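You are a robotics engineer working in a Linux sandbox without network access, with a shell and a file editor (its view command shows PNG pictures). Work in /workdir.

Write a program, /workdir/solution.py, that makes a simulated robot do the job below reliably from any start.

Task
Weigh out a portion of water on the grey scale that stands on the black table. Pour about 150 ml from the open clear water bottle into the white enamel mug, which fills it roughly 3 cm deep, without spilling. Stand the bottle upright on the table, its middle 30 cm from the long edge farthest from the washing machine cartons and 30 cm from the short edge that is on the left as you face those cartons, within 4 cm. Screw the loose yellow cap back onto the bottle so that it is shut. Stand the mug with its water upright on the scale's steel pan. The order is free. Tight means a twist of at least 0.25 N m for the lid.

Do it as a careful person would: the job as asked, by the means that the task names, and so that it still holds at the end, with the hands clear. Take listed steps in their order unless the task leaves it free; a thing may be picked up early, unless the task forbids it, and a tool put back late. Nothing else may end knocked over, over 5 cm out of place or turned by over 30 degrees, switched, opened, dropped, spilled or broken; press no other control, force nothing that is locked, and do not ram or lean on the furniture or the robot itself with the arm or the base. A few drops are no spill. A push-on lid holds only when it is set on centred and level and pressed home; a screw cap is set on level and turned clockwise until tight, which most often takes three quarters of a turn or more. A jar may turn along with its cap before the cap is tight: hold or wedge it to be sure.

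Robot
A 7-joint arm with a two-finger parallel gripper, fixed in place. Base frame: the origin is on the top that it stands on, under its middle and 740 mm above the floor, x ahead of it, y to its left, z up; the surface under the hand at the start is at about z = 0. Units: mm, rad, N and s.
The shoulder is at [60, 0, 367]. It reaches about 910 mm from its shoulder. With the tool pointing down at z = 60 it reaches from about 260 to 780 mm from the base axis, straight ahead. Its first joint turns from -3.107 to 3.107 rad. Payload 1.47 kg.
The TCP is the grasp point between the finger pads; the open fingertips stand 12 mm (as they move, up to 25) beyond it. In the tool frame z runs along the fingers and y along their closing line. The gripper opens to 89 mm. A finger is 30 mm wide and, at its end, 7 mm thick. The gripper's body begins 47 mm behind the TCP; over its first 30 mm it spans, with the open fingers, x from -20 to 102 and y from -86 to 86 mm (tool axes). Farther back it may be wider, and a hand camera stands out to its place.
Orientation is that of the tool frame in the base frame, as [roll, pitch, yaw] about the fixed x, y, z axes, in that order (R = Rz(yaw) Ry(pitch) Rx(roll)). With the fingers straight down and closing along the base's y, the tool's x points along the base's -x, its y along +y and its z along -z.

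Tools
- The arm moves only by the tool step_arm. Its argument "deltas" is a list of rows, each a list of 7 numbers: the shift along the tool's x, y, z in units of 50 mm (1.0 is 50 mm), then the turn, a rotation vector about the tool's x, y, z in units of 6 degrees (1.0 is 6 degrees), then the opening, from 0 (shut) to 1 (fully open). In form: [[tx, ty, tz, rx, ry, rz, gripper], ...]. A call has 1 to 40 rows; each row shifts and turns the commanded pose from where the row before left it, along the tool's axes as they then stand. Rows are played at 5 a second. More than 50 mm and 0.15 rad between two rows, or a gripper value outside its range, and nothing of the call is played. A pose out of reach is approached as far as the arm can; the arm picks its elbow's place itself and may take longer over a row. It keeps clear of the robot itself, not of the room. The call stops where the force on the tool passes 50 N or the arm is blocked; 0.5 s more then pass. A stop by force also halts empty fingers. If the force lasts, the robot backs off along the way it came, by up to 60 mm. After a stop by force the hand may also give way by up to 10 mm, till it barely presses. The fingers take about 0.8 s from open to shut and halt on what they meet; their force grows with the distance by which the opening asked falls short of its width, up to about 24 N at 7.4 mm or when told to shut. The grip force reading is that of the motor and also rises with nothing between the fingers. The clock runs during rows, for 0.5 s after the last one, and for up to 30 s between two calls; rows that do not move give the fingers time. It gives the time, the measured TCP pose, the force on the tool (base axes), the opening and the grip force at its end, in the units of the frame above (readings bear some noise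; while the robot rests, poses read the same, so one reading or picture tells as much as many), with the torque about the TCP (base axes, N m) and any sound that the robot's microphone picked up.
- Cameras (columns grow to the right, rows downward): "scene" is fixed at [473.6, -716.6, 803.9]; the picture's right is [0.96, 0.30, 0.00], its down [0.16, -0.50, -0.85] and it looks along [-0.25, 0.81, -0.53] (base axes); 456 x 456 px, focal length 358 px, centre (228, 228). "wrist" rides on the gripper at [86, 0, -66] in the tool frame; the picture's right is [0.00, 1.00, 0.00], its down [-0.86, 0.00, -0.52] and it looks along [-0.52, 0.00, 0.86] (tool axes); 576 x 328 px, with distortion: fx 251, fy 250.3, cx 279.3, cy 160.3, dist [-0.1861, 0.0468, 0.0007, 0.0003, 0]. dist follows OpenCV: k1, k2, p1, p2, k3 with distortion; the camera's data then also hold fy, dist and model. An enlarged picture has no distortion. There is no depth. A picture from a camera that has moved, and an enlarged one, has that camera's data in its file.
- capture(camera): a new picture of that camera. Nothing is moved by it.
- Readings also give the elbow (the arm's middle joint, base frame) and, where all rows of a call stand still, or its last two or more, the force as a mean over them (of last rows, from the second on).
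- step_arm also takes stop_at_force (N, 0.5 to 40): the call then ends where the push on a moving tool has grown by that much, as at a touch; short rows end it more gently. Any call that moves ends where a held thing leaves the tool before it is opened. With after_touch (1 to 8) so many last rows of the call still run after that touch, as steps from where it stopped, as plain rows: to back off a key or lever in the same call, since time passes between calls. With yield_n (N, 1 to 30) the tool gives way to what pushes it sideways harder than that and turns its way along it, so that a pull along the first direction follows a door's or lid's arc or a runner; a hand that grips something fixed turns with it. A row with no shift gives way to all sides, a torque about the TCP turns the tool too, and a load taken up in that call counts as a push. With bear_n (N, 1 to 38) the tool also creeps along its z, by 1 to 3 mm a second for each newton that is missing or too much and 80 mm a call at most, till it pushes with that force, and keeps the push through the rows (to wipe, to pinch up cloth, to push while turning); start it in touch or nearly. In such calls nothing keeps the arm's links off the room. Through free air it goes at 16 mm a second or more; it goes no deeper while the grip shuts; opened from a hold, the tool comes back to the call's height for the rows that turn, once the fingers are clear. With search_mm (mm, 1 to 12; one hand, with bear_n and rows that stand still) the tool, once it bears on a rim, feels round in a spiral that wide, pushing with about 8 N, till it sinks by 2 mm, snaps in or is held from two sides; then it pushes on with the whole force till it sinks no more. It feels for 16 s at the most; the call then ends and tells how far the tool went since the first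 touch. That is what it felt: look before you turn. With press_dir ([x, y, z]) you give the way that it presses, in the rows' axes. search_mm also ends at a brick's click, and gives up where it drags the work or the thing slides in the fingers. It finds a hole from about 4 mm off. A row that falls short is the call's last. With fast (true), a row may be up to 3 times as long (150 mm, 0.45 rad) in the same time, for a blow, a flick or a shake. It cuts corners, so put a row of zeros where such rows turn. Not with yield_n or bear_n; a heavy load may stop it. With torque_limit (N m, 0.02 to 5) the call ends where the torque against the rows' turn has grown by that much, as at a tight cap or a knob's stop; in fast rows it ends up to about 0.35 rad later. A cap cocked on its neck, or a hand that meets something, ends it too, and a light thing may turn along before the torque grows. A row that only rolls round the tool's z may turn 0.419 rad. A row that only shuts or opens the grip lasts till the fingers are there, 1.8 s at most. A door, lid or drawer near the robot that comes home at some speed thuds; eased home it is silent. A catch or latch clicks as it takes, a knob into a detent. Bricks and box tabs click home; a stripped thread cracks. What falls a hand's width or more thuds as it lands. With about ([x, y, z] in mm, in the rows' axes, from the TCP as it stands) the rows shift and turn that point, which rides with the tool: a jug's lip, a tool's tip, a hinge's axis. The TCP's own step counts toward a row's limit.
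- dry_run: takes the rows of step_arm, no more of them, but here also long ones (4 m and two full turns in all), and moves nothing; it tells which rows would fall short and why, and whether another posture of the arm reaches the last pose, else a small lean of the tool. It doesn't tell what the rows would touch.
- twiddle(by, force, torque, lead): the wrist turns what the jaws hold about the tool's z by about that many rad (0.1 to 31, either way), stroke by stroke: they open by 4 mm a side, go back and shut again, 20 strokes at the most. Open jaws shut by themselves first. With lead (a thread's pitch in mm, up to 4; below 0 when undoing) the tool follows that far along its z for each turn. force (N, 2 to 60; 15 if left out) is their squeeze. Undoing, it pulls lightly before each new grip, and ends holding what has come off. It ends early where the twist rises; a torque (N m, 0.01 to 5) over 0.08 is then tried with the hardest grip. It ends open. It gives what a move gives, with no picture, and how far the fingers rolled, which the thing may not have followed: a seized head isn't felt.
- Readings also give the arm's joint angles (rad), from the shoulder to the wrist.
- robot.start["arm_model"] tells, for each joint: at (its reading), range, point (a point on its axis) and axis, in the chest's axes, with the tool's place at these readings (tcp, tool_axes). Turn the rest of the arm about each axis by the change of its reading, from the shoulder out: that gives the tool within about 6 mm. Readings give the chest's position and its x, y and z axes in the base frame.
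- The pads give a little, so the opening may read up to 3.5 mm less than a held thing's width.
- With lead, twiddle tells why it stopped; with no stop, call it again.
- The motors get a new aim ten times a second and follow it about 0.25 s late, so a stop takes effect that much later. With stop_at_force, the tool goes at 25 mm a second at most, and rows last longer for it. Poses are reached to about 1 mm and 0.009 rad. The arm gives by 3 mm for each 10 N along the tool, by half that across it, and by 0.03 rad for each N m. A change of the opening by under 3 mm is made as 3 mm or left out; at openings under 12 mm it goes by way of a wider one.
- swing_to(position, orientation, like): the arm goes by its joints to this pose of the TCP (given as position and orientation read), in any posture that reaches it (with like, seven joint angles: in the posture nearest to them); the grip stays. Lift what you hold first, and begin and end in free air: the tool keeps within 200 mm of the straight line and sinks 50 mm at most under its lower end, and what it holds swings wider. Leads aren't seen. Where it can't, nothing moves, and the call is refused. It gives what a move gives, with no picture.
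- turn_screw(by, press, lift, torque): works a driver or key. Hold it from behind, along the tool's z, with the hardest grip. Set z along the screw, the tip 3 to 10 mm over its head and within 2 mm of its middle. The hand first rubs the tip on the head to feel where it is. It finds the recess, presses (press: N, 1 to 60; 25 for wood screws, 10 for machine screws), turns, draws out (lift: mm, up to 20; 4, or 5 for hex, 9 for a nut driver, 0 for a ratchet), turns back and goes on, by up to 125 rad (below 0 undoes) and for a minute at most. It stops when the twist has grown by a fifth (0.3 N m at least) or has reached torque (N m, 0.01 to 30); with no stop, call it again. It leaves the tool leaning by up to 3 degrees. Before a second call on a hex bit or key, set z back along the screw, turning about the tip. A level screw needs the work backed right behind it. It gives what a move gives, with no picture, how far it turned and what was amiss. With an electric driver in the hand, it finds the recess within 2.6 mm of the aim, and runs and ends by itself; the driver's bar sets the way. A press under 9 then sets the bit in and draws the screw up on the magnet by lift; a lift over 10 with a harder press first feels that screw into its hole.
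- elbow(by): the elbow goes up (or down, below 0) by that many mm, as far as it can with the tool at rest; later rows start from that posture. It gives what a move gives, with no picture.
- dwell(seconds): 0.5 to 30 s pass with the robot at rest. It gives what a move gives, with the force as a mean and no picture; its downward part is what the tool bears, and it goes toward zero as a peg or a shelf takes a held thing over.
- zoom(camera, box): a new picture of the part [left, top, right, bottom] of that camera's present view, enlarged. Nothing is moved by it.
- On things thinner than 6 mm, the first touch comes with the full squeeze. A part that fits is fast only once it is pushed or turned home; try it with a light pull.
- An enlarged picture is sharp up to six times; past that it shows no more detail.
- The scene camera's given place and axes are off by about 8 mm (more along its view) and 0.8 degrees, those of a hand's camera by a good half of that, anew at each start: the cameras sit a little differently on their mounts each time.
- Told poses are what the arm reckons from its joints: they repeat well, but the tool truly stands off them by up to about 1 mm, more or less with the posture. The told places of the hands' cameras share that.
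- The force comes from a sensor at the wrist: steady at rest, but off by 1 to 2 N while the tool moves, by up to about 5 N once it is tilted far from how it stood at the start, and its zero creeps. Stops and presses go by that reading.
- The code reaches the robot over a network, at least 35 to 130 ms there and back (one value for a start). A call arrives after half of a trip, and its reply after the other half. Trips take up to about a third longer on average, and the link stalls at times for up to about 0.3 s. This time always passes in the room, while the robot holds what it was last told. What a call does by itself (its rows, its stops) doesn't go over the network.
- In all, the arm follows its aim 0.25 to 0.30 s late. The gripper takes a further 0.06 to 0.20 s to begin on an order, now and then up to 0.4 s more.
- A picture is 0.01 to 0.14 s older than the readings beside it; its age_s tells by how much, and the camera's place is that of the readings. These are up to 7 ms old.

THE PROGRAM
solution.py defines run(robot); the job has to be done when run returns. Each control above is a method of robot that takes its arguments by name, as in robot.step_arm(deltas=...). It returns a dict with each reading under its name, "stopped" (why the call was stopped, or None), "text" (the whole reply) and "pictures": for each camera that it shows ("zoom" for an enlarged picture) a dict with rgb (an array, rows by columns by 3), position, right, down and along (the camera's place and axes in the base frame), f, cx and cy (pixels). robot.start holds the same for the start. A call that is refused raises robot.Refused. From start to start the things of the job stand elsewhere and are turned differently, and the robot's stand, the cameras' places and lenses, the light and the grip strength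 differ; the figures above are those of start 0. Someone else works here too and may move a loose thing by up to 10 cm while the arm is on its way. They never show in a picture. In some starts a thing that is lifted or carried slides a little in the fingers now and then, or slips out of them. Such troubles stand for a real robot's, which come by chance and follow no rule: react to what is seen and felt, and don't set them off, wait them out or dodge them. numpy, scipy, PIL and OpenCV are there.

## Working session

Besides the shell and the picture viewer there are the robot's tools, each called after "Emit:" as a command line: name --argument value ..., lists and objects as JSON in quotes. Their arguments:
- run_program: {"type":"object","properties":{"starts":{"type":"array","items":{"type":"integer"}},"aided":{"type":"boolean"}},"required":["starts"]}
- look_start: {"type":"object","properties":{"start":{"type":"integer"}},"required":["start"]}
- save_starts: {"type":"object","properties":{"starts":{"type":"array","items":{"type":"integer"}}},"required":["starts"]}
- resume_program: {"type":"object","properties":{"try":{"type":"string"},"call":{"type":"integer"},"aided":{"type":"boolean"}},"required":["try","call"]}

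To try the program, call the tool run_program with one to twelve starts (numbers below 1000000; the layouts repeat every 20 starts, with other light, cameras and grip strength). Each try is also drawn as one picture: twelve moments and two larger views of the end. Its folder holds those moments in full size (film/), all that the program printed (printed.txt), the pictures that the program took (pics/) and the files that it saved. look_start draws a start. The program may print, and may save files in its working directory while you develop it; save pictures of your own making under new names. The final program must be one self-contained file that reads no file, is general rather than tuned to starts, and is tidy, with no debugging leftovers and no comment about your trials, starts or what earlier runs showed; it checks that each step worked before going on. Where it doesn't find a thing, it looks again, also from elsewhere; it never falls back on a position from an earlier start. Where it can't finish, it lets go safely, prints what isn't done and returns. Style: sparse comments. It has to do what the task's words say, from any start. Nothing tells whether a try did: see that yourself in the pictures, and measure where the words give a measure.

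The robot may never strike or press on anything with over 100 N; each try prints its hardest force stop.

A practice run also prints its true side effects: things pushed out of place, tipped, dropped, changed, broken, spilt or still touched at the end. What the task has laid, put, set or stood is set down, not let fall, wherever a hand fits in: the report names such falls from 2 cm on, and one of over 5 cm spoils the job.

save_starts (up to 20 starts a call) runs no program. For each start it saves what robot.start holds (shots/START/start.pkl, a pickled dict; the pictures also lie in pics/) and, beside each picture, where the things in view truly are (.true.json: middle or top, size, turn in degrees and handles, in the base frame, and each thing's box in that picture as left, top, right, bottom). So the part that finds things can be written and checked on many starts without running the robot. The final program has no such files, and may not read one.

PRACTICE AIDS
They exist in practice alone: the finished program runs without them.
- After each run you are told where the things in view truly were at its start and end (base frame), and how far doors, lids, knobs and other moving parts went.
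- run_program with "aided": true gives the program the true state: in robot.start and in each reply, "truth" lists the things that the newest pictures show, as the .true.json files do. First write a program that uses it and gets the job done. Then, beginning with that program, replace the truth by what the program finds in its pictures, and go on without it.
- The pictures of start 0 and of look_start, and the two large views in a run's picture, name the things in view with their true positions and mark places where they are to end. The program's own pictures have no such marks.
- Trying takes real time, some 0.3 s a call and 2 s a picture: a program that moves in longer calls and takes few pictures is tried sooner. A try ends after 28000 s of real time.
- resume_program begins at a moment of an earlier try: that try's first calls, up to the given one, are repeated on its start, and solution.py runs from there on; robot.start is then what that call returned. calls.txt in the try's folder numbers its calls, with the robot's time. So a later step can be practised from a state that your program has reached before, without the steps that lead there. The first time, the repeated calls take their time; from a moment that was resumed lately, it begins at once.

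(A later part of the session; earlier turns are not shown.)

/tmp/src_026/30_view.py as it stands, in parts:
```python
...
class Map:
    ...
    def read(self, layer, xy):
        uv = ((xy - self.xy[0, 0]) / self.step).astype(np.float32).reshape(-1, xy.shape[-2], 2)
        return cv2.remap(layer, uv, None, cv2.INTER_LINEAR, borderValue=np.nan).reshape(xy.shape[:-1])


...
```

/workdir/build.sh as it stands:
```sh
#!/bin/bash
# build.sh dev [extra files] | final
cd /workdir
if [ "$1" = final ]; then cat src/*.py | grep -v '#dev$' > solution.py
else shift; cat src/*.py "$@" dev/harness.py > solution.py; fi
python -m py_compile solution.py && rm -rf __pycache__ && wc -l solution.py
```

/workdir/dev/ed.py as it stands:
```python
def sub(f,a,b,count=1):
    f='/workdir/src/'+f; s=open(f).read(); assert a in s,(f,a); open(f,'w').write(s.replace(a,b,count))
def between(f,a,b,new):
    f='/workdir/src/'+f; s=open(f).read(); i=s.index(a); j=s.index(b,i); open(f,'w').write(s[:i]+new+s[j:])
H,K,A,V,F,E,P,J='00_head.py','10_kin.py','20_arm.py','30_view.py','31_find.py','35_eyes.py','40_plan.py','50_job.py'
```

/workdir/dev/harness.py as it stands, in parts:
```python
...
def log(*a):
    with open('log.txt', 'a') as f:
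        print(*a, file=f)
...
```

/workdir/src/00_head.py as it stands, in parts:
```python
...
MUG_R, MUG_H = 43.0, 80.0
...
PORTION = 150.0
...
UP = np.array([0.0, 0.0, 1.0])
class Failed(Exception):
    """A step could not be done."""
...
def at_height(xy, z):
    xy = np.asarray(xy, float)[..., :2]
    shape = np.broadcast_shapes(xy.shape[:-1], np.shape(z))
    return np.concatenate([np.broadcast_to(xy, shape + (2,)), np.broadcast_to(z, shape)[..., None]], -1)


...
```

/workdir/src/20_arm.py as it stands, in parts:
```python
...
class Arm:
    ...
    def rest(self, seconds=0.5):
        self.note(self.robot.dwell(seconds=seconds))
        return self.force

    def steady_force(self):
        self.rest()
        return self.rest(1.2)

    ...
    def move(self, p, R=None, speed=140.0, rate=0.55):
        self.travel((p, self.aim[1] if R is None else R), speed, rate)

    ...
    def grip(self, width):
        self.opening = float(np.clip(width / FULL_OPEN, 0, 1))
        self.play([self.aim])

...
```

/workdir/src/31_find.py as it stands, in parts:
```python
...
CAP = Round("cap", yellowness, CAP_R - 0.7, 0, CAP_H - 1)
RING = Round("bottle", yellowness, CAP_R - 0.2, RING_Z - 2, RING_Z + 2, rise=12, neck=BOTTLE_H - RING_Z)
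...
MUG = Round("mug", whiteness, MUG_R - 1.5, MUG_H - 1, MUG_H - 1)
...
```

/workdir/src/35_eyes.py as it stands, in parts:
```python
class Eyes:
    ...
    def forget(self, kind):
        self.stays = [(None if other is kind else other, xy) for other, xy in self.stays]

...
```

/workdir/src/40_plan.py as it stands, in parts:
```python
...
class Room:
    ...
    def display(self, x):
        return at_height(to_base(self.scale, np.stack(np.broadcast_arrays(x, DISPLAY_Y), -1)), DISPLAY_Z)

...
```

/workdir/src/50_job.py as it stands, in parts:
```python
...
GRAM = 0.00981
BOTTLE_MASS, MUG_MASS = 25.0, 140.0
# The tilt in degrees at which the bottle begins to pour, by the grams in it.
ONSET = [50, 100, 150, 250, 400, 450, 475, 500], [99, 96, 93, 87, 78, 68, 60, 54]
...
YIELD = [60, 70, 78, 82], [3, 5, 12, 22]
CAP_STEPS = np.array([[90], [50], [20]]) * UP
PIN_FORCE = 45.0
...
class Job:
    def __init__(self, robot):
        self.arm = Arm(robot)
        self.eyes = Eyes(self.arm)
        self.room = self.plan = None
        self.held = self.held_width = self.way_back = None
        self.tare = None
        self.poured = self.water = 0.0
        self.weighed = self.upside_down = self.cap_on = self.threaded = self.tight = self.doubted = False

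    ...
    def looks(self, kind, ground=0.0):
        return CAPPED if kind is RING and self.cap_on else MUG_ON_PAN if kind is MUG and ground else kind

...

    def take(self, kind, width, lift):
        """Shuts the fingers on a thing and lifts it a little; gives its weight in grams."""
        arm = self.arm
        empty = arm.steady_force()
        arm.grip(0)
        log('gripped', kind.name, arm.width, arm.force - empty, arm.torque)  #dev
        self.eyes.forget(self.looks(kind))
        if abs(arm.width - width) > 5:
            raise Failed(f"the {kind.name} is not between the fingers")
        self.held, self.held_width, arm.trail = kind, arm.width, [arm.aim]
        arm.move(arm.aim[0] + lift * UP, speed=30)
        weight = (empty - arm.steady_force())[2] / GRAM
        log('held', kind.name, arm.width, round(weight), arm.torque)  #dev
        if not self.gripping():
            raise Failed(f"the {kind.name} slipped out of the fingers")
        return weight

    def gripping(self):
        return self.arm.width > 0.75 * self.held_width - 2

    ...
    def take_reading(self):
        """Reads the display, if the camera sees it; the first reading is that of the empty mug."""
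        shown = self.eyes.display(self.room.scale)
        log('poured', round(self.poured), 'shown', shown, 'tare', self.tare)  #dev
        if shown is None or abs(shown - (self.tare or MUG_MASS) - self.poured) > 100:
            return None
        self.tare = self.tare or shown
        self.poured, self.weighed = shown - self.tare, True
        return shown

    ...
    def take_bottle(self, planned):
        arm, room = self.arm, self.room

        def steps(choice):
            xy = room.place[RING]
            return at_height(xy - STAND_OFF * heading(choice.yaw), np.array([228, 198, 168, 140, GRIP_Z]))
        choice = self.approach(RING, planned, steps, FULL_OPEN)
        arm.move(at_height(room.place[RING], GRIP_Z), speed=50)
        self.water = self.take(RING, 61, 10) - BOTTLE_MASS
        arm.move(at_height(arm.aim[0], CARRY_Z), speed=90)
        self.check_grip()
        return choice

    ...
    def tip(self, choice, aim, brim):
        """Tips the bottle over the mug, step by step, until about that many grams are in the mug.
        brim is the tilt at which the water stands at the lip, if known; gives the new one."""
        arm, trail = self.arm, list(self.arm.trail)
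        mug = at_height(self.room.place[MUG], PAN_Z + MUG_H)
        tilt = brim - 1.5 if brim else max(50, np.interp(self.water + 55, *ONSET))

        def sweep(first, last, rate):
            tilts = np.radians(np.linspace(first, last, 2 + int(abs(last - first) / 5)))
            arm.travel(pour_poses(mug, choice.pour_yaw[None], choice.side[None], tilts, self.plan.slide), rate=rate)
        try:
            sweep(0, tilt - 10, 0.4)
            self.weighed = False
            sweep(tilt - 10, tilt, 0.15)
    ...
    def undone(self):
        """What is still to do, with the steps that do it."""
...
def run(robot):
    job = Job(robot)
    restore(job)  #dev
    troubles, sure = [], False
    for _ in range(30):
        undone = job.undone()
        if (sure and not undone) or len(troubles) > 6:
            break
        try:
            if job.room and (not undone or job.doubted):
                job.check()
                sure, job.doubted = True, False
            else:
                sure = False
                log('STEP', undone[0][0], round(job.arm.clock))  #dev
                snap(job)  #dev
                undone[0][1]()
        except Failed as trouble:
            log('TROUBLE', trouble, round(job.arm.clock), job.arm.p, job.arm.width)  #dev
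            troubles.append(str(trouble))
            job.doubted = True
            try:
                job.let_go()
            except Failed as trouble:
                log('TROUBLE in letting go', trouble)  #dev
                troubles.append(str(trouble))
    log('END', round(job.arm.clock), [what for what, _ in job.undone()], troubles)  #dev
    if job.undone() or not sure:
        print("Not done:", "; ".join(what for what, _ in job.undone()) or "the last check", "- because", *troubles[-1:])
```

View /workdir/runs/043_start46/film.png

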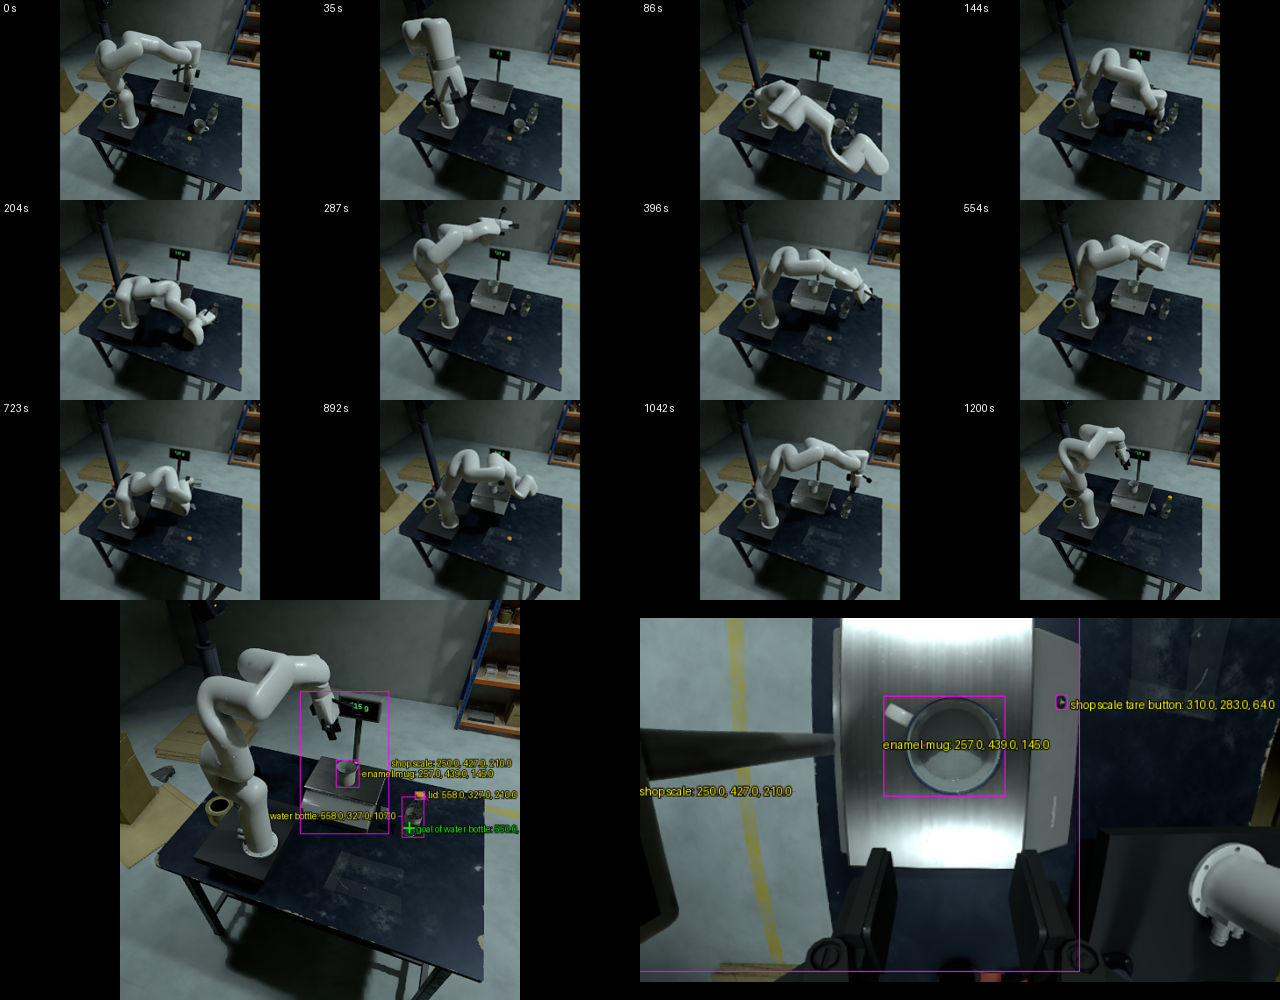

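```bash
cd /workdir && for d in runs/02[89]_* runs/030_* runs/034_* runs/043_*; do [ -f $d/log.txt ] || continue; echo "$(basename $d) w=$(grep -m1 '^held bottle' $d/log.txt | awk '{print $4}') tilts: $(grep '^  pour ' $d/log.txt | head -12 | awk '{printf "%.1f:%s ", $3, $6}') | $(grep '^poured' $d/log.txt | head -5| awk 'NR>1{printf "%s/%s ", $2, $4-140}')"; done
```

```text
028_start2 w= tilts:  | 
029_start1 w=446 tilts: 59.6:expected 69.0:expected 74.8:expected 77.9:expected 80.2:expected 81.8:expected 83.1:expected 81.6:expected 84.4:expected 84.8:expected 85.2:expected 85.5:expected  | 111/100 157/165 
029_start5 w=439 tilts: 61.8:expected 70.1:expected 75.6:expected 78.4:expected 80.6:expected 82.1:expected 83.2:expected 83.7:expected 80.3:expected 81.8:expected 83.1:expected 84.4:expected  | 113/115 155/145 
030_start10 w=415 tilts: 69.0:0 74.8:2 77.9:11 80.2:28 81.8:31 83.1:34 81.6:2 84.3:38 84.8:12  | 109/100 152/140 
030_start11 w=424 tilts: 66.7:0 73.2:0 76.8:-5 79.3:38 81.2:28 82.6:26 83.2:12 81.6:3 84.5:37 85.1:12  | 106/100 146/140 
030_start12 w=421 tilts: 67.7:-5 73.8:0 77.2:-3 79.7:41 81.4:17 82.8:34 83.6:14 81.8:-8 84.9:28 85.8:11 86.2:20  | 104/100 155/165 
030_start7 w=444 tilts: 60.2:9 69.4:14 75.1:0 78.1:0 80.4:44 81.9:34 80.3:-5 83.3:44 84.6:31 83.0:2 85.4:14  | 102/75 148/135 150/145 
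030_start8 w=416 tilts: 68.8:-3 74.7:3 77.8:9 80.1:38 81.8:35 83.0:28 81.4:2 84.3:40 84.8:9  | 109/100 147/140 
030_start9 w= tilts:  | 
034_start0 w=424 tilts: 66.7:2 73.2:2 76.8:-2 79.3:35 81.2:34 82.6:32 83.0:0 83.4:12 81.9:2 84.5:24 85.2:18  | 113/110 151/145 
034_start13 w=431 tilts: 64.4:-2 71.6:11 76.0:6 78.7:17 80.8:34 82.2:41 80.7:3 83.8:38 85.0:23 85.4:12  | 105/80 150/145 
034_start14 w=422 tilts: 67.3:-2 73.6:3 77.0:5 79.5:26 81.3:38 82.7:47 81.2:-2 83.9:23 85.1:32  | 109/95 152/145 
034_start15 w=448 tilts: 59.4:-3 68.7:11 74.6:-6 77.7:0 80.1:31 81.7:40 83.0:23 81.4:9 82.8:-6 84.1:20 84.7:15 83.4:-2  | 105/105 152/135 150/155 
034_start17 w=425 tilts: 66.4:-2 72.9:-3 76.6:2 79.2:47 81.1:32 82.5:32 80.8:-3 83.9:35 84.8:21  | 112/90 147/145 
034_start18 w=454 tilts: 57.9:2 67.3:0 73.5:2 77.0:-2 79.5:34 81.3:28 82.7:41 81.4:9 82.7:-2 84.0:35 82.5:0 83.5:2  | 104/100 144/125 151/145 
034_start19 w=418 tilts: 68.4:3 74.4:3 77.6:3 80.0:26 81.6:49 83.0:32 81.4:-2 84.3:37 85.2:21  | 106/95 150/145 
034_start36 w=441 tilts: 61.2:-2 69.8:3 75.5:-2 78.3:17 80.5:28 82.0:32 83.2:31 82.0:6 84.9:44 83.5:-3 86.0:18  | 114/105 149/135 152/155 
043_start42 w=416 tilts: 68.8:8 74.7:5 77.8:-5 80.1:29 81.8:32 83.1:35 83.7:14 81.9:-6 84.8:43 83.3:2 85.7:12  | 105/100 143/135 148/145 
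043_start45 w=437 tilts: 62.5:2 70.5:3 75.7:-5 78.5:20 80.6:28 82.1:18 83.4:44 80.9:3 82.3:3 83.6:-3 84.9:34 85.3:11  | 114/105 148/145 
043_start46 w=11 tilts: 99.0:116 96.2:-3 97.5:5 98.8:-12 97.2:3 98.5:2 99.8:2 97.0:0 98.2:18 98.9:0 99.5:-2 97.1:-2  | 116/370 116/370 116/370 116/370 
043_start47 w=422 tilts: 67.3:-2 73.6:3 77.0:-3 79.5:26 81.3:41 82.7:26 83.5:14 81.8:-3 84.6:23 85.7:26  | 104/100 152/155 
043_start48 w=421 tilts: 67.7:15 73.8:-2 77.2:0 79.7:34 81.4:46 82.1:2 82.6:14 81.0:0 84.2:41 85.1:21  | 110/90 148/140 
043_start49 w=413 tilts: 69.4:-9 75.2:-2 78.1:2 80.4:41 82.0:34 83.2:31 81.9:2 84.5:35 85.1:6  | 105/105 145/140 
043_start63 w=413 tilts: 69.4:0 75.2:-2 78.1:-2 80.4:23 82.0:44 83.2:14 84.5:32 83.2:3 85.1:17  | 108/135 150/145 
043_start64 w=428 tilts: 65.4:2 72.3:2 76.3:0 78.9:46 80.9:24 82.3:24 82.9:3 83.3:9 81.7:2 84.4:43  | 109/105 148/140 
```

```bash
cd /workdir && cat > /tmp/e.py <<'EOF'
exec(open('/workdir/dev/ed.py').read())
between(J,'BOTTLE_MASS, MUG_MASS','CAP_STEPS =','''MUG_MASS = 140.0
# In degrees: a tilt at which even a full bottle loses little, and by the tilt the grams that each further degree gives.
FIRST_TILT = 61.0
YIELD = [60, 70, 78, 82], [3, 5, 12, 22]
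''')
sub(J,'''        self.tare = None
        self.poured = self.water = 0.0
''','''        self.tare = self.shown = None
        self.poured = 0.0
''')
between(J,'        shown = self.eyes.display(self.room.scale)','        self.tare = self.tare or shown','''        before, shown = self.shown, self.eyes.display(self.room.scale)
        log('poured', round(self.poured), 'shown', shown, 'tare', self.tare)  #dev
        if shown is None or shown < MUG_MASS - 40:
            return None
        self.shown = shown
        if abs(shown - (self.tare or MUG_MASS) - self.poured) > 45 and shown != before:
            return None
''')
sub(J,'''"""Reads the display, if the camera sees it; the first reading is that of the empty mug."""''','''"""Reads the display; the first reading is that of the empty mug. A surprising one has to be read twice."""''')
sub(J,'        self.water = self.take(RING, 61, 10) - BOTTLE_MASS\n','        self.take(RING, 61, 10)\n')
sub(J,'tilt = brim - 1.5 if brim else max(50, np.interp(self.water + 55, *ONSET))','tilt = brim - 1.5 if brim else FIRST_TILT')
sub(J,'''    if job.undone() or not sure:
''','''    if job.poured > PORTION + 25:
        print(f"Not as asked: the mug holds {job.poured:.0f} ml.")
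    if job.undone() or not sure:
''')
EOF
python /tmp/e.py; grep -n "self.take(" src/50_job.py; grep -E "^(held|gripped)" runs/043_start4[2579]/log.txt | sed -e 's/  */ /g' | cut -d: -f2 | grep ^held | tr '\n' ';' | cut -c1-900
```

```text
269:        self.take(MUG, 7, 14)
293:        self.take(MUG, 2 * MUG_R - 4, 14)
360:        self.take(RING, 61, 10)
512:        self.take(CAP, 31, 10)
691:        if self.take(RING, 31, 10) < 40:
held mug 8.1 176 [ 0.03 0. -0.01];held bottle 60.7 416 [ 0.54 -0.32 0.03];held cap 31.1 -6 [ 0.05 0.03 -0.01];held bottle 30.7 274 [-0.04 -0.06 -0.02];held mug 8.2 142 [ 0.02 -0.06 -0.01];held bottle 60.1 437 [ 0.04 -0.03 -0.08];held bottle 60.4 322 [ 0.01 -0.02 -0.02];held cap 31.4 25 [ 0.03 -0.03 -0.05];held mug 8.8 147 [ 0.02 0.03 -0.01];held bottle 59.2 422 [-0.04 0.02 -0.09];held cap 31.6 -17 [ 0.02 -0.02 0.01];held bottle 31.2 320 [-0.02 0. 0.01];held mug 8.4 161 [-0.09 0. 0. ];held bottle 60.4 413 [ 0.03 -0.02 0.09];held cap 31.6 43 [-0.11 -0.07 0.06];
```

```bash
cd /workdir && cat > /tmp/e.py <<'EOF'
exec(open('/workdir/dev/ed.py').read())
between(J,'    def take(self, kind','    def gripping','''    def take(self, kind, width):
        """Shuts the fingers on a thing and lifts it a little."""
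        arm = self.arm
        arm.grip(0)
        arm.rest()
        log('gripped', kind.name, arm.width, arm.force, arm.torque)  #dev
        self.eyes.forget(self.looks(kind))
        if abs(arm.width - width) > 5:
            raise Failed(f"the {kind.name} is not between the fingers")
        self.held, self.held_width, arm.trail = kind, arm.width, [arm.aim]
        arm.move(arm.aim[0] + 12 * UP, speed=30)
        if not self.gripping():
            raise Failed(f"the {kind.name} slipped out of the fingers")

''')
sub(J,'self.take(MUG, 7, 14)','self.take(MUG, 7)')
sub(J,'self.take(MUG, 2 * MUG_R - 4, 14)','self.take(MUG, 2 * MUG_R - 4)')
sub(J,'self.take(RING, 61, 10)','self.take(RING, 61)')
sub(J,'self.take(CAP, 31, 10)','self.take(CAP, 31)')
sub(J,'''        if self.take(RING, 31, 10) < 40:
            raise Failed("the bottle did not come up with its cap")
        arm.move(at_height(arm.aim[0], choice.p1[2]), speed=50)
''','''        empty = arm.steady_force()
        self.take(RING, 31)
        arm.move(at_height(arm.aim[0], choice.p1[2]), speed=50)
        if (empty - arm.steady_force())[2] < 40 * GRAM:
            raise Failed("the bottle did not come up with its cap")
''')
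EOF
python /tmp/e.py; ./build.sh dev; cat src/10_kin.py | sed -n 1,219p
```

```text
2124 solution.py
# ---------------------------------------------------------------- kinematics and clearance

# Spheres (link, x, y, z, radius) that cover the arm with all joints at zero.
LINK_SPHERES = np.array([
    (2, 60, 50, 367, 50), (2, 60, 95, 365, 50), (2, 60, 95, 420, 48), (2, 60, 90, 470, 48), (2, 60, 45, 480, 48),
    (2, 60, 0, 490, 48), (2, 60, 0, 540, 46), (3, 75, 10, 595, 50), (3, 112, 0, 660, 50), (3, 108, 45, 650, 50),
    (4, 112, -45, 660, 48), (4, 112, -85, 660, 46), (4, 75, -80, 715, 42), (4, 40, -50, 770, 46),
    (4, 35, 0, 735, 48), (4, 35, 0, 785, 48), (4, 35, 0, 830, 46), (5, 35, 0, 872, 46), (5, 35, -35, 910, 36),
    (5, 35, -65, 950, 32), (5, 35, -62, 1002, 42), (6, 35, -25, 1002, 42), (6, 35, 15, 1002, 44),
    (6, -5, 5, 1002, 44), (6, -41, 0, 985, 47), (6, -41, 0, 1035, 42), (7, -41, 0, 1085, 41)], float)
# Spheres (x, y, z, radius) of the gripper's body and its camera, in tool axes.
HAND_SPHERES = np.array([
    (0, 0, -125, 40), (0, 22, -92, 32), (0, -22, -92, 32), (0, 24, -64, 24), (0, -24, -64, 24),
    (-42, 0, -105, 22), (0, 50, -160, 14), (0, -50, -160, 14), (50, 0, -100, 13), (70, 0, -85, 13),
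    (90, 0, -68, 20)], float)
NOTHING = np.zeros((0, 4))


def prism(xy, z0, z1, half=(0, 0), radius=0.0, yaw=0.0):
    """An upright box with rounded corners; with no half sizes, a cylinder."""
    return np.array([xy[0], xy[1], z0, z1, half[0], half[1], radius, yaw], float)


OWN_STAND = [prism((-2, 38), 0, 100, (140, 176)), prism((-105, 170), 0, 900, radius=36),
             prism(SHOULDER, 0, 420, radius=56)]


def distance(points, shapes):
    """Distance from each point to the nearest of the prisms."""
    best = np.full(points.shape[:-1], 1e4, points.dtype)
    for x, y, z0, z1, hx, hy, radius, yaw in np.reshape(shapes, (-1, 8)).tolist():
        dx, dy = points[..., 0] - x, points[..., 1] - y
        if hx or hy:
            c, s = float(np.cos(yaw)), float(np.sin(yaw))
            a, b = np.abs(c * dx + s * dy) - hx, np.abs(c * dy - s * dx) - hy
            side = np.hypot(np.maximum(a, 0), np.maximum(b, 0)) + np.minimum(np.maximum(a, b), 0) - radius
        else:
            side = np.hypot(dx, dy) - radius
        top = np.maximum(z0 - points[..., 2], points[..., 2] - z1)
        gap = np.hypot(np.maximum(side, 0), np.maximum(top, 0)) + np.minimum(np.maximum(side, top), 0)
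        best = np.minimum(best, gap)
    return best


class Space:
    """What a move has to keep clear of, and what the hand looks like meanwhile."""

    def __init__(self, shapes, width=FULL_OPEN, load=NOTHING):
        self.shapes = shapes
        y = width / 2
        fingers = [(0, side * (y + out), z, 17) for side in (1, -1) for out, z in ((25, -55), (15, -25), (4, 6))]
        self.tool = np.vstack([HAND_SPHERES, fingers, load])


class Kinematics:
    def __init__(self, model, chest):
        self.lo, self.hi = np.array(model["range"]).T
        self._set(np.array(model["point"]) + chest, unit(model["axis"]), np.array(model["tcp"]) + chest,
                  Rotation.from_matrix(np.array(model["tool_axes"]).T).as_matrix())
        p, R, points, axes, _ = self.forward(-np.array([model["at"]]))
        self._set(points[0], axes[0], p[0], R[0])
        self.link = LINK_SPHERES[:, 0].astype(int) - 1
        self.random = np.random.default_rng(1)

    def _set(self, points, axes, tcp, tool):
        self.points, self.axes, self.tcp, self.tool = points, axes, tcp, tool
        self.skew = np.array([np.cross(np.eye(3), a) for a in axes])

    def forward(self, q):
        R, t = np.eye(3), np.zeros((len(q), 3))
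        points, axes, links = [], [], []
        for i, K in enumerate(self.skew):
            points.append(R @ self.points[i] + t)
            R = R @ (np.eye(3) + np.sin(q[:, i, None, None]) * K + (1 - np.cos(q[:, i, None, None])) * (K @ K))
            t = points[-1] - R @ self.points[i]
            axes.append(R @ self.axes[i])
            links.append((R, t))
        return R @ self.tcp + t, R @ self.tool, np.stack(points, 1), np.stack(axes, 1), links

    def jacobian(self, q):
        p, R, points, axes, _ = self.forward(q)
        return p, R, np.concatenate([np.cross(axes, p[:, None] - points), axes], 2).transpose(0, 2, 1)

    def solve(self, q, p, R, rounds, rest=None):
        """Least-motion inverse kinematics, as the arm itself moves; gives the joints and the miss in mm."""
        scale = np.array([1 / 300] * 3 + [1] * 3)
        for k in range(rounds + 1):
            p0, R0, J = self.jacobian(q)
            E = R @ R0.transpose(0, 2, 1)
            twist = np.stack([E[:, 2, 1] - E[:, 1, 2], E[:, 0, 2] - E[:, 2, 0], E[:, 1, 0] - E[:, 0, 1]], 1) / 2
            angle = np.arctan2(norm(twist), (np.trace(E, axis1=1, axis2=2) - 1) / 2)
            error = np.hstack([p - p0, twist * (angle / (norm(twist) + 1e-9))[:, None]]) * scale
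            if k == rounds:
                return q, 300 * norm(error)
            J = J * scale[:, None]
            pull = 0.25 * (rest - q) if rest is not None and k < rounds - 7 else np.zeros_like(q)
            Jt = J.transpose(0, 2, 1)
            step = pull + (Jt @ np.linalg.solve(J @ Jt + 1e-4 * np.eye(6), (error - turn(J, pull))[..., None]))[..., 0]
            q = np.clip(q + step / np.maximum(1, np.abs(step).max(1, keepdims=True) / 0.5), self.lo, self.hi)

    def postures(self, p, R, tries):
        """Different postures for each pose, and the number of the pose that each belongs to."""
        index = np.repeat(np.arange(len(p)), tries)
        swivel = self.random.uniform(-0.9, 0.9, len(index))
        rest = np.tile([0, 0.4, 0, 1.8, 0, 0.8, 0], (len(index), 1))
        rest[:, 0], rest[:, 2] = azimuth((p - 220 * R[..., 2])[index]) + swivel, -0.8 * swivel
        seed = rest + self.random.uniform(-1, 1, rest.shape) * [0, 0, 0, 0, 2.7, 1.2, 2.4]
        rest[:, 4:] = 0.5 * (seed[:, 4:] + rest[:, 4:])
        q, miss = self.solve(seed, p[index], R[index], 22, rest)
        good = (miss < 0.5) & (self.slack(q) > 0.05)
        return q[good], index[good]

    def slack(self, q):
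        return np.minimum(q - self.lo, self.hi - q).min(-1)

    def clearance(self, q, space):
        p, R, _, _, links = self.forward(q)
        parts = [LINK_SPHERES[self.link == i, 1:4] @ A.transpose(0, 2, 1) + t[:, None] for i, (A, t) in enumerate(links)]
        centre = np.concatenate(parts + [space.tool[:, :3] @ R.transpose(0, 2, 1) + p[:, None]], 1).astype(np.float32)
        radius = np.r_[LINK_SPHERES[:, 4], space.tool[:, 3]].astype(np.float32)
        link = np.r_[self.link, np.full(len(space.tool), 7)]
        body = slice(0, len(LINK_SPHERES) + len(HAND_SPHERES))
        gaps = [centre[:, body, 2] - radius[body], distance(centre, space.shapes) - radius,
                distance(centre[:, link >= 3], OWN_STAND) - radius[link >= 3],
                distance(centre[:, link < 3], OWN_STAND[:2]) - radius[link < 3]]
        for a, b in ((link <= 2, link >= 4), ((link == 3) | (link == 4), link == 7)):
            A, B = centre[:, a], centre[:, b]
            square = (A * A).sum(2)[:, :, None] + (B * B).sum(2)[:, None] - 2 * A @ B.transpose(0, 2, 1)
            gaps.append((np.sqrt(np.maximum(square, 0)) - radius[a, None] - radius[b]).min(2) + 5)
        return np.min([g.min(1) for g in gaps], 0)

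    def follow(self, q, path, space, margin=None):
        """Follows paths (points, axes) from these postures. Gives the last postures and, for each path, its
        margin: the least clearance in mm, in which nearness to a joint's end counts too. Below 0 it fails."""
        q = q.copy()
        margin = np.full(len(q), 40.0) if margin is None else margin.copy()
        points, axes = path
        for k in range(points.shape[1]):
            live = np.flatnonzero(margin > 0)
            if not len(live):
                break
            new, miss = self.solve(q[live], points[live, k], axes[live, k], 2)
            leap = np.abs(new - q[live]).max(1)
            room = np.min([self.clearance(new, space) - 4, 150 * (self.slack(new) - 0.04), 150 * (0.4 - leap)], 0)
            margin[live] = np.where(miss < 1, np.minimum(margin[live], room), -1)
            q[live] = new
        return q, margin

    def route(self, start, goal, space):
        """Postures that lead from start to goal, joint by joint in straight lines, or None."""
        ends = self.clearance(np.array([start, goal]), space)

        def free(a, b):
            t = np.linspace(0, 1, int(np.abs(a - b).max() / 0.06) + 2)[:, None]
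            q = a + (b - a) * t
            need = np.minimum.reduce([ends[0] - 2 + 40 * np.abs(q - start).max(1),
                                      ends[1] - 2 + 40 * np.abs(q - goal).max(1), np.full(len(q), 25)])
            return bool(np.all(self.clearance(q, space) >= need))

        if free(start, goal):
            return [goal]
        trees = [[(start, None)], [(goal, None)]]
        low, high = np.minimum(start, goal) - 0.8, np.maximum(start, goal) + 0.8
        low[[1, 3]] = np.minimum(low[[1, 3]], [-0.8, 0.9])
        for k in range(1500):
            aim = np.clip(self.random.uniform(low, high), self.lo + 0.1, self.hi - 0.1)
            reached = []
            for tree in (trees[k % 2], trees[1 - k % 2]):
                near = tree[int(np.argmin([norm(node[0] - aim) for node in tree]))]
                if not reached:
                    aim = near[0] + (aim - near[0]) * min(1, 0.7 / norm(aim - near[0]))
                if not free(near[0], aim):
                    break
                tree.append((aim, near))
                reached.append(tree[-1])
            if len(reached) == 2:
                chains = [[], []]
                for chain, node in zip(chains, reached[::1 - 2 * (k % 2)]):
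                    while node:
                        chain.append(node[0])
                        node = node[1]
                todo, way = chains[0][::-1] + chains[1][1:], [start]
                while len(todo) > 1:
                    far = next((j for j in range(len(todo) - 1, 1, -1) if free(todo[0], todo[j])), 1)
                    todo = todo[far:]
                    way.append(todo[0])
                return way[1:]
        return None


def line(p0, p1, R, count):
    t = np.arange(1, count + 1)[:, None] / count
    points = p0[:, None] + (p1 - p0)[:, None] * t
    return points, np.broadcast_to(R[:, None], points.shape + (3,))


def arc(p0, p1, R, spin, count, rise=0.0, bulge=0.0):
    """A path round the shoulder from p0 to p1, on which the tool spins about the vertical by spin."""
    t = np.arange(1, count + 1) / count
    hump = np.sin(np.pi * t)
    r0, r1 = norm(p0[:, :2] - SHOULDER)[:, None], norm(p1[:, :2] - SHOULDER)[:, None]
    a0, a1 = azimuth(p0)[:, None], azimuth(p1)[:, None]
    xy = SHOULDER + (r0 + (r1 - r0) * t + bulge * hump)[..., None] * heading(a0 + (a1 - a0) * t)
    z = p0[:, 2:] + (p1 - p0)[:, 2:] * t + rise * np.tanh(3 * hump)
    return at_height(xy, z), rot_z(spin[:, None] * t) @ R[:, None]


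def spin_on_the_spot(p, R, spin, count):
    return arc(p, p, R, np.broadcast_to(spin, len(p)), count)


def join(*paths):
    return tuple(np.concatenate(part, 1) for part in zip(*paths))


def pick(path, index):
    return path[0][index], path[1][index]
```

Emit:
run_program --starts '[46,50,51,52,53,54,55,56,57,58,59,60]'

```text
start 46: the program ran to its end; ended at 490 s after 364 calls; force stops 0; side effects: none; picture: runs/044_start46/film.png
truly, at the start (base frame, mm): water bottle middle [610.0, 278.0, 107.0], turned 174.0 degrees; enamel mug middle [550.0, 171.0, 40.0], turned -12.0 degrees; packing table top [250.0, 245.0, 0.0], turned 180.0 degrees; shop scale pan top [250.0, 447.0, 105.0], turned 0.0 degrees; shop scale tare button middle [310.0, 283.0, 64.0], slid to -0.0 (shut 0.0, open 2.0); lid middle [490.0, 70.0, 7.0], turned 180.0 degrees; shop scale middle [250.0, 427.0, 210.0], turned 0.0 degrees
truly, at the end (base frame, mm): water bottle middle [547.0, 349.0, 107.0], turned 161.0 degrees; enamel mug middle [256.0, 439.0, 145.0], turned 64.0 degrees; packing table top [250.0, 245.0, 0.0], turned 180.0 degrees; shop scale pan top [250.0, 447.0, 105.0], turned 0.0 degrees; shop scale middle [250.0, 427.0, 210.0], turned 0.0 degrees; shop scale tare button middle [310.0, 283.0, 64.0], slid to -0.0 (shut 0.0, open 2.0); lid middle [547.0, 349.0, 210.0], turned -68.0 degrees
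truly, parts that move: shop scale tare button slides from 0 (shut) to 2 (open) mm: -0 at the start, -0 to -0 on the way, -0 at the end; orange gun hub turns from 0 (shut) to 360 (open) degrees: -0 at the start, -0 to -0 on the way, -0 at the end; orange gun brake knob turns from 0 (shut) to 180 (open) degrees: 0 at the start, 0 to 0 on the way, 0 at the end; orange gun hub spring slides from 0 (shut) to 4 (open) mm: -0 at the start, -0 to -0 on the way, -0 at the end; orange gun tape guide turns from 0 (shut) to 38 (open) degrees: -0.2 at the start, -0.2 to -0.2 on the way, -0.2 at the end; orange gun roller turns from 0 (shut) to 360 (open) degrees: -0 at the start, -0 to -0 on the way, -0 at the end; orange gun wiper turns from -20 (shut) to 50 (open) degrees: 0 at the start, 0 to 0 on the way, 0 at the end

start 50: the program ran to its end; ended at 562 s after 413 calls; force stops 0; side effects: none; picture: runs/044_start50/film.png
truly, at the start (base frame, mm): water bottle middle [605.0, 54.0, 107.0], turned 132.0 degrees; enamel mug middle [434.0, 261.0, 40.0], turned 112.0 degrees; packing table top [250.0, 295.0, 0.0], turned 180.0 degrees; shop scale pan top [250.0, 571.0, 105.0], turned 0.0 degrees; lid middle [490.0, 120.0, 7.0], turned 180.0 degrees
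truly, at the end (base frame, mm): water bottle middle [551.0, 400.0, 107.0], turned 133.0 degrees; enamel mug middle [251.0, 561.0, 145.0], turned 83.0 degrees; packing table top [250.0, 295.0, 0.0], turned 180.0 degrees; shop scale pan top [250.0, 571.0, 105.0], turned 0.0 degrees; shop scale middle [250.0, 551.0, 210.0], turned 0.0 degrees; shop scale tare button middle [310.0, 407.0, 64.0], slid to -0.0 (shut 0.0, open 2.0)
truly, parts that move: shop scale tare button slides from 0 (shut) to 2 (open) mm: -0 at the start, -0 to -0 on the way, -0 at the end; orange gun brake knob turns from 0 (shut) to 180 (open) degrees: 0 at the start, 0 to 0 on the way, 0 at the end

start 51: the program ran to its end; ended at 482 s after 344 calls; force stops 0; side effects: none; picture: runs/044_start51/film.png
truly, at the start (base frame, mm): water bottle middle [530.0, 80.0, 107.0], turned -96.0 degrees; enamel mug middle [505.0, -48.0, 40.0], turned -62.0 degrees; shop scale pan top [200.0, 403.0, 105.0], turned 0.0 degrees
truly, at the end (base frame, mm): water bottle middle [498.0, 395.0, 107.0], turned -94.0 degrees; enamel mug middle [208.0, 396.0, 145.0], turned 57.0 degrees; shop scale pan top [200.0, 403.0, 105.0], turned 0.0 degrees; shop scale middle [200.0, 383.0, 210.0], turned 0.0 degrees; shop scale tare button middle [260.0, 239.0, 64.0], slid to -0.0 (shut 0.0, open 2.0); lid middle [498.0, 395.0, 210.0], turned -79.0 degrees
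truly, parts that move: shop scale tare button slides from 0 (shut) to 2 (open) mm: -0 at the start, -0 to -0 on the way, -0 at the end; orange gun brake knob turns from 0 (shut) to 180 (open) degrees: 0 at the start, 0 to 0 on the way, 0 at the end; orange gun hub turns from 0 (shut) to 360 (open) degrees: -0 at the start, -0 to -0 on the way, -0 at the end

start 52: the program ran to its end; ended at 611 s after 456 calls; force stops 0; side effects: none; picture: runs/044_start52/film.png
truly, at the start (base frame, mm): water bottle middle [731.0, 155.0, 107.0], turned -85.0 degrees; enamel mug middle [408.0, 275.0, 40.0], turned -11.0 degrees; packing table top [250.0, 295.0, 0.0], turned -180.0 degrees; shop scale pan top [250.0, 599.0, 98.0], turned 0.0 degrees; lid middle [490.0, 120.0, 7.0], turned -180.0 degrees
truly, at the end (base frame, mm): enamel mug middle [257.0, 585.0, 138.0], turned 63.0 degrees; packing table top [250.0, 295.0, 0.0], turned -180.0 degrees; shop scale pan top [250.0, 599.0, 98.0], turned 0.0 degrees; shop scale middle [250.0, 584.0, 204.0], turned 0.0 degrees; shop scale tare button middle [310.0, 434.0, 65.0], slid to -0.0 (shut 0.0, open 2.0)
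truly, parts that move: shop scale tare button slides from 0 (shut) to 2 (open) mm: -0 at the start, -0 to -0 on the way, -0 at the end; orange gun brake knob turns from 0 (shut) to 180 (open) degrees: 0 at the start, 0 to 0 on the way, 0 at the end; orange gun hub turns from 0 (shut) to 360 (open) degrees: -0 at the start, -0 to -0 on the way, -0 at the end; orange gun tape guide turns from 0 (shut) to 38 (open) degrees: -0.2 at the start, -0.2 to -0.2 on the way, -0.2 at the end; orange gun roller turns from 0 (shut) to 360 (open) degrees: -0 at the start, -0 to -0 on the way, -0 at the end

start 53: the program ran to its end; ended at 502 s after 374 calls; force stops 0; side effects: none; picture: runs/044_start53/film.png
truly, at the start (base frame, mm): water bottle middle [361.0, 289.0, 107.0], turned 33.0 degrees; enamel mug middle [658.0, 66.0, 40.0], turned 133.0 degrees; shop scale pan top [442.0, -194.0, 105.0], turned 135.0 degrees
truly, at the end (base frame, mm): water bottle middle [214.0, 5.0, 107.0], turned -12.0 degrees; enamel mug middle [454.0, -189.0, 145.0], turned -91.0 degrees; shop scale pan top [442.0, -194.0, 105.0], turned 135.0 degrees; shop scale middle [456.0, -180.0, 210.0], turned 135.0 degrees; lid middle [214.0, 5.0, 210.0], turned 83.0 degrees; shop scale tare button middle [515.0, -36.0, 64.0], slid to -0.0 (shut 0.0, open 2.0)
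truly, parts that move: shop scale tare button slides from 0 (shut) to 2 (open) mm: -0 at the start, -0 to -0 on the way, -0 at the end; clear tape end turns from 0 (shut) to 140 (open) degrees: 0 at the start, 0 to 0 on the way, 0 at the end; eighth clear tape length turns from 0 (shut) to 140 (open) degrees: 0 at the start, 0 to 0 on the way, 0 at the end; seventh clear tape length turns from 0 (shut) to 140 (open) degrees: 0 at the start, 0 to 0 on the way, 0 at the end; sixth clear tape length turns from 0 (shut) to 140 (open) degrees: 0 at the start, 0 to 0 on the way, 0 at the end

start 54: the program ran to its end; ended at 455 s after 340 calls; force stops 0; side effects: none; picture: runs/044_start54/film.png
truly, at the start (base frame, mm): water bottle middle [701.0, 99.0, 107.0], turned -38.0 degrees; enamel mug middle [585.0, 117.0, 40.0], turned 76.0 degrees; packing table top [250.0, 245.0, 0.0], turned 180.0 degrees; shop scale pan top [250.0, 415.0, 105.0], turned 0.0 degrees
truly, at the end (base frame, mm): water bottle middle [553.0, 344.0, 107.0], turned -30.0 degrees; enamel mug middle [256.0, 408.0, 145.0], turned 76.0 degrees; shop scale pan top [250.0, 415.0, 105.0], turned 0.0 degrees; shop scale middle [250.0, 395.0, 210.0], turned 0.0 degrees; shop scale tare button middle [310.0, 251.0, 64.0], slid to -0.0 (shut 0.0, open 2.0); lid middle [553.0, 344.0, 210.0], turned -42.0 degrees
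truly, parts that move: shop scale tare button slides from 0 (shut) to 2 (open) mm: -0 at the start, -0 to -0 on the way, -0 at the end

start 55: the program ran to its end; ended at 537 s after 398 calls; force stops 0; side effects: none; picture: runs/044_start55/film.png
truly, at the start (base frame, mm): water bottle middle [556.0, 236.0, 107.0], turned 74.0 degrees; enamel mug middle [642.0, 25.0, 40.0], turned 46.0 degrees; shop scale pan top [384.0, -252.0, 105.0], turned 135.0 degrees; shop scale tare button middle [457.0, -94.0, 64.0], slid to -0.0 (shut 0.0, open 2.0); shop scale middle [398.0, -238.0, 210.0], turned 135.0 degrees; lid middle [452.0, 156.0, 7.0], turned -45.0 degrees
truly, at the end (base frame, mm): water bottle middle [214.0, 5.0, 107.0], turned 4.0 degrees; enamel mug middle [407.0, -244.0, 145.0], turned -42.0 degrees; shop scale pan top [384.0, -252.0, 105.0], turned 135.0 degrees; shop scale middle [398.0, -238.0, 210.0], turned 135.0 degrees; shop scale tare button middle [457.0, -94.0, 64.0], slid to -0.0 (shut 0.0, open 2.0); lid middle [214.0, 5.0, 210.0], turned 106.0 degrees
truly, parts that move: shop scale tare button slides from 0 (shut) to 2 (open) mm: -0 at the start, -0 to -0 on the way, -0 at the end; clear tape end turns from 0 (shut) to 140 (open) degrees: 0 at the start, 0 to 0 on the way, 0 at the end

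start 56: the program ran to its end; ended at 488 s after 363 calls; force stops 0; side effects: none; picture: runs/044_start56/film.png
truly, at the start (base frame, mm): water bottle middle [194.0, 240.0, 107.0], turned -129.0 degrees; enamel mug middle [658.0, 2.0, 40.0], turned 167.0 degrees; shop scale pan top [447.0, -189.0, 105.0], turned 135.0 degrees; shop scale middle [461.0, -175.0, 210.0], turned 135.0 degrees; shop scale tare button middle [520.0, -31.0, 64.0], slid to -0.0 (shut 0.0, open 2.0)
truly, at the end (base frame, mm): water bottle middle [215.0, 5.0, 107.0], turned -149.0 degrees; enamel mug middle [459.0, -187.0, 145.0], turned -87.0 degrees; shop scale pan top [447.0, -189.0, 105.0], turned 135.0 degrees; shop scale middle [461.0, -175.0, 210.0], turned 135.0 degrees; shop scale tare button middle [520.0, -31.0, 64.0], slid to -0.0 (shut 0.0, open 2.0); lid middle [215.0, 5.0, 210.0], turned 95.0 degrees
truly, parts that move: shop scale tare button slides from 0 (shut) to 2 (open) mm: -0 at the start, -0 to -0 on the way, -0 at the end; clear tape end turns from 0 (shut) to 140 (open) degrees: 0 at the start, 0 to 0 on the way, 0 at the end; eighth clear tape length turns from 0 (shut) to 140 (open) degrees: 0 at the start, 0 to 0 on the way, 0 at the end; seventh clear tape length turns from 0 (shut) to 140 (open) degrees: 0 at the start, 0 to 0 on the way, 0 at the end; sixth clear tape length turns from 0 (shut) to 140 (open) degrees: 0 at the start, 0 to 0 on the way, 0 at the end; orange gun hub spring slides from 0 (shut) to 4 (open) mm: -0 at the start, -0 to -0 on the way, -0 at the end

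start 57: the program ran to its end; ended at 868 s after 809 calls; force stops 0; side effects: none; picture: runs/044_start57/film.png
truly, at the start (base frame, mm): water bottle middle [194.0, -295.0, 107.0], turned -24.0 degrees; enamel mug middle [395.0, 258.0, 40.0], turned 39.0 degrees; shop scale pan top [625.0, -60.0, 105.0], turned -135.0 degrees
truly, at the end (base frame, mm): water bottle middle [194.0, -295.0, 107.0], turned -24.0 degrees; enamel mug middle [395.0, 258.0, 40.0], turned 39.0 degrees; shop scale pan top [625.0, -60.0, 105.0], turned -135.0 degrees; lid middle [198.0, 28.0, 7.0], turned 45.0 degrees; shop scale middle [611.0, -45.0, 210.0], turned -135.0 degrees
truly, parts that move: shop scale tare button slides from 0 (shut) to 2 (open) mm: -0 at the start, -0 to -0 on the way, -0 at the end; eighth clear tape length turns from 0 (shut) to 140 (open) degrees: 0 at the start, 0 to 0 on the way, 0 at the end; seventh clear tape length turns from 0 (shut) to 140 (open) degrees: 0 at the start, 0 to 0 on the way, 0 at the end; clear tape end turns from 0 (shut) to 140 (open) degrees: 0 at the start, 0 to 0 on the way, 0 at the end; sixth clear tape length turns from 0 (shut) to 140 (open) degrees: 0 at the start, 0 to 0 on the way, 0 at the end
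Not done: standing the mug on the scale; reading the scale; pouring the portion; setting the cap on; screwing the cap on; tightening the cap; standing the bottle at its place - because the hand could not get at the mug

start 58: the program ran to its end; ended at 728 s after 554 calls; force stops 0; side effects: none; picture: runs/044_start58/film.png
truly, at the start (base frame, mm): water bottle middle [284.0, 62.0, 107.0], turned 48.0 degrees; enamel mug middle [518.0, -143.0, 40.0], turned 50.0 degrees; shop scale pan top [229.0, -407.0, 105.0], turned 135.0 degrees; shop scale tare button middle [302.0, -249.0, 64.0], slid to -0.0 (shut 0.0, open 2.0); shop scale middle [243.0, -393.0, 210.0], turned 135.0 degrees
truly, at the end (base frame, mm): water bottle middle [5.0, -214.0, 107.0], turned -47.0 degrees; enamel mug middle [249.0, -403.0, 145.0], turned -55.0 degrees; shop scale pan top [229.0, -407.0, 105.0], turned 135.0 degrees; shop scale middle [243.0, -393.0, 210.0], turned 135.0 degrees
truly, parts that move: shop scale tare button slides from 0 (shut) to 2 (open) mm: -0 at the start, -0 to -0 on the way, -0 at the end; clear tape end turns from 0 (shut) to 140 (open) degrees: 0 at the start, 0 to 0 on the way, 0 at the end; eighth clear tape length turns from 0 (shut) to 140 (open) degrees: 0 at the start, 0 to 0 on the way, 0 at the end; seventh clear tape length turns from 0 (shut) to 140 (open) degrees: 0 at the start, 0 to 0 on the way, 0 at the end

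start 59: the program ran to its end; ended at 465 s after 369 calls; force stops 0; side effects: none; picture: runs/044_start59/film.png
truly, at the start (base frame, mm): water bottle middle [715.0, 109.0, 107.0], turned -86.0 degrees; enamel mug middle [265.0, 196.0, 40.0], turned -21.0 degrees; packing table top [250.0, 245.0, 0.0], turned 180.0 degrees; shop scale pan top [250.0, 546.0, 98.0], turned 0.0 degrees; shop scale tare button middle [310.0, 380.0, 65.0], slid to -0.0 (shut 0.0, open 2.0); shop scale middle [250.0, 530.0, 204.0], turned 0.0 degrees
truly, at the end (base frame, mm): water bottle middle [556.0, 349.0, 107.0], turned -55.0 degrees; enamel mug middle [252.0, 539.0, 138.0], turned 75.0 degrees; packing table top [250.0, 245.0, 0.0], turned 180.0 degrees; shop scale pan top [250.0, 546.0, 98.0], turned 0.0 degrees; shop scale middle [250.0, 530.0, 204.0], turned 0.0 degrees; shop scale tare button middle [310.0, 380.0, 65.0], slid to -0.0 (shut 0.0, open 2.0)
truly, parts that move: shop scale tare button slides from 0 (shut) to 2 (open) mm: -0 at the start, -0 to -0 on the way, -0 at the end; orange gun brake knob turns from 0 (shut) to 180 (open) degrees: 0 at the start, 0 to 0 on the way, 0 at the end; orange gun hub turns from 0 (shut) to 360 (open) degrees: -0 at the start, -0 to -0 on the way, -0 at the end; orange gun tape guide turns from 0 (shut) to 38 (open) degrees: -0.2 at the start, -0.2 to -0.2 on the way, -0.2 at the end; orange gun roller turns from 0 (shut) to 360 (open) degrees: -0 at the start, -0 to -0 on the way, -0 at the end; orange gun hub spring slides from 0 (shut) to 4 (open) mm: -0 at the start, -0 to -0 on the way, -0 at the end; orange gun wiper turns from -20 (shut) to 50 (open) degrees: 0 at the start, 0 to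 0 on the way, 0 at the end; clear tape end turns from 0 (shut) to 140 (open) degrees: 0 at the start, 0 to 0 on the way, 0 at the end

start 60: the program ran to its end; ended at 489 s after 374 calls; force stops 0; side effects: none; picture: runs/044_start60/film.png
truly, at the start (base frame, mm): water bottle middle [573.0, 250.0, 107.0], turned -31.0 degrees; enamel mug middle [370.0, 77.0, 40.0], turned 83.0 degrees; shop scale pan top [250.0, 407.0, 105.0], turned 0.0 degrees; shop scale tare button middle [310.0, 243.0, 64.0], slid to -0.0 (shut 0.0, open 2.0); shop scale middle [250.0, 387.0, 210.0], turned 0.0 degrees; lid middle [490.0, 120.0, 7.0], turned 180.0 degrees
truly, at the end (base frame, mm): water bottle middle [551.0, 395.0, 107.0], turned -36.0 degrees; enamel mug middle [253.0, 401.0, 145.0], turned 71.0 degrees; shop scale pan top [250.0, 407.0, 105.0], turned 0.0 degrees; shop scale middle [250.0, 387.0, 210.0], turned 0.0 degrees; shop scale tare button middle [310.0, 243.0, 64.0], slid to -0.0 (shut 0.0, open 2.0); lid middle [551.0, 395.0, 210.0], turned -39.0 degrees
truly, parts that move: shop scale tare button slides from 0 (shut) to 2 (open) mm: -0 at the start, -0 to -0 on the way, -0 at the end; orange gun tape guide turns from 0 (shut) to 38 (open) degrees: -0.2 at the start, -0.2 to -0.2 on the way, -0.2 at the end; orange gun roller turns from 0 (shut) to 360 (open) degrees: -0 at the start, -0 to -0 on the way, -0 at the end; orange gun hub spring slides from 0 (shut) to 4 (open) mm: -0 at the start, -0 to -0 on the way, -0 at the end
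```

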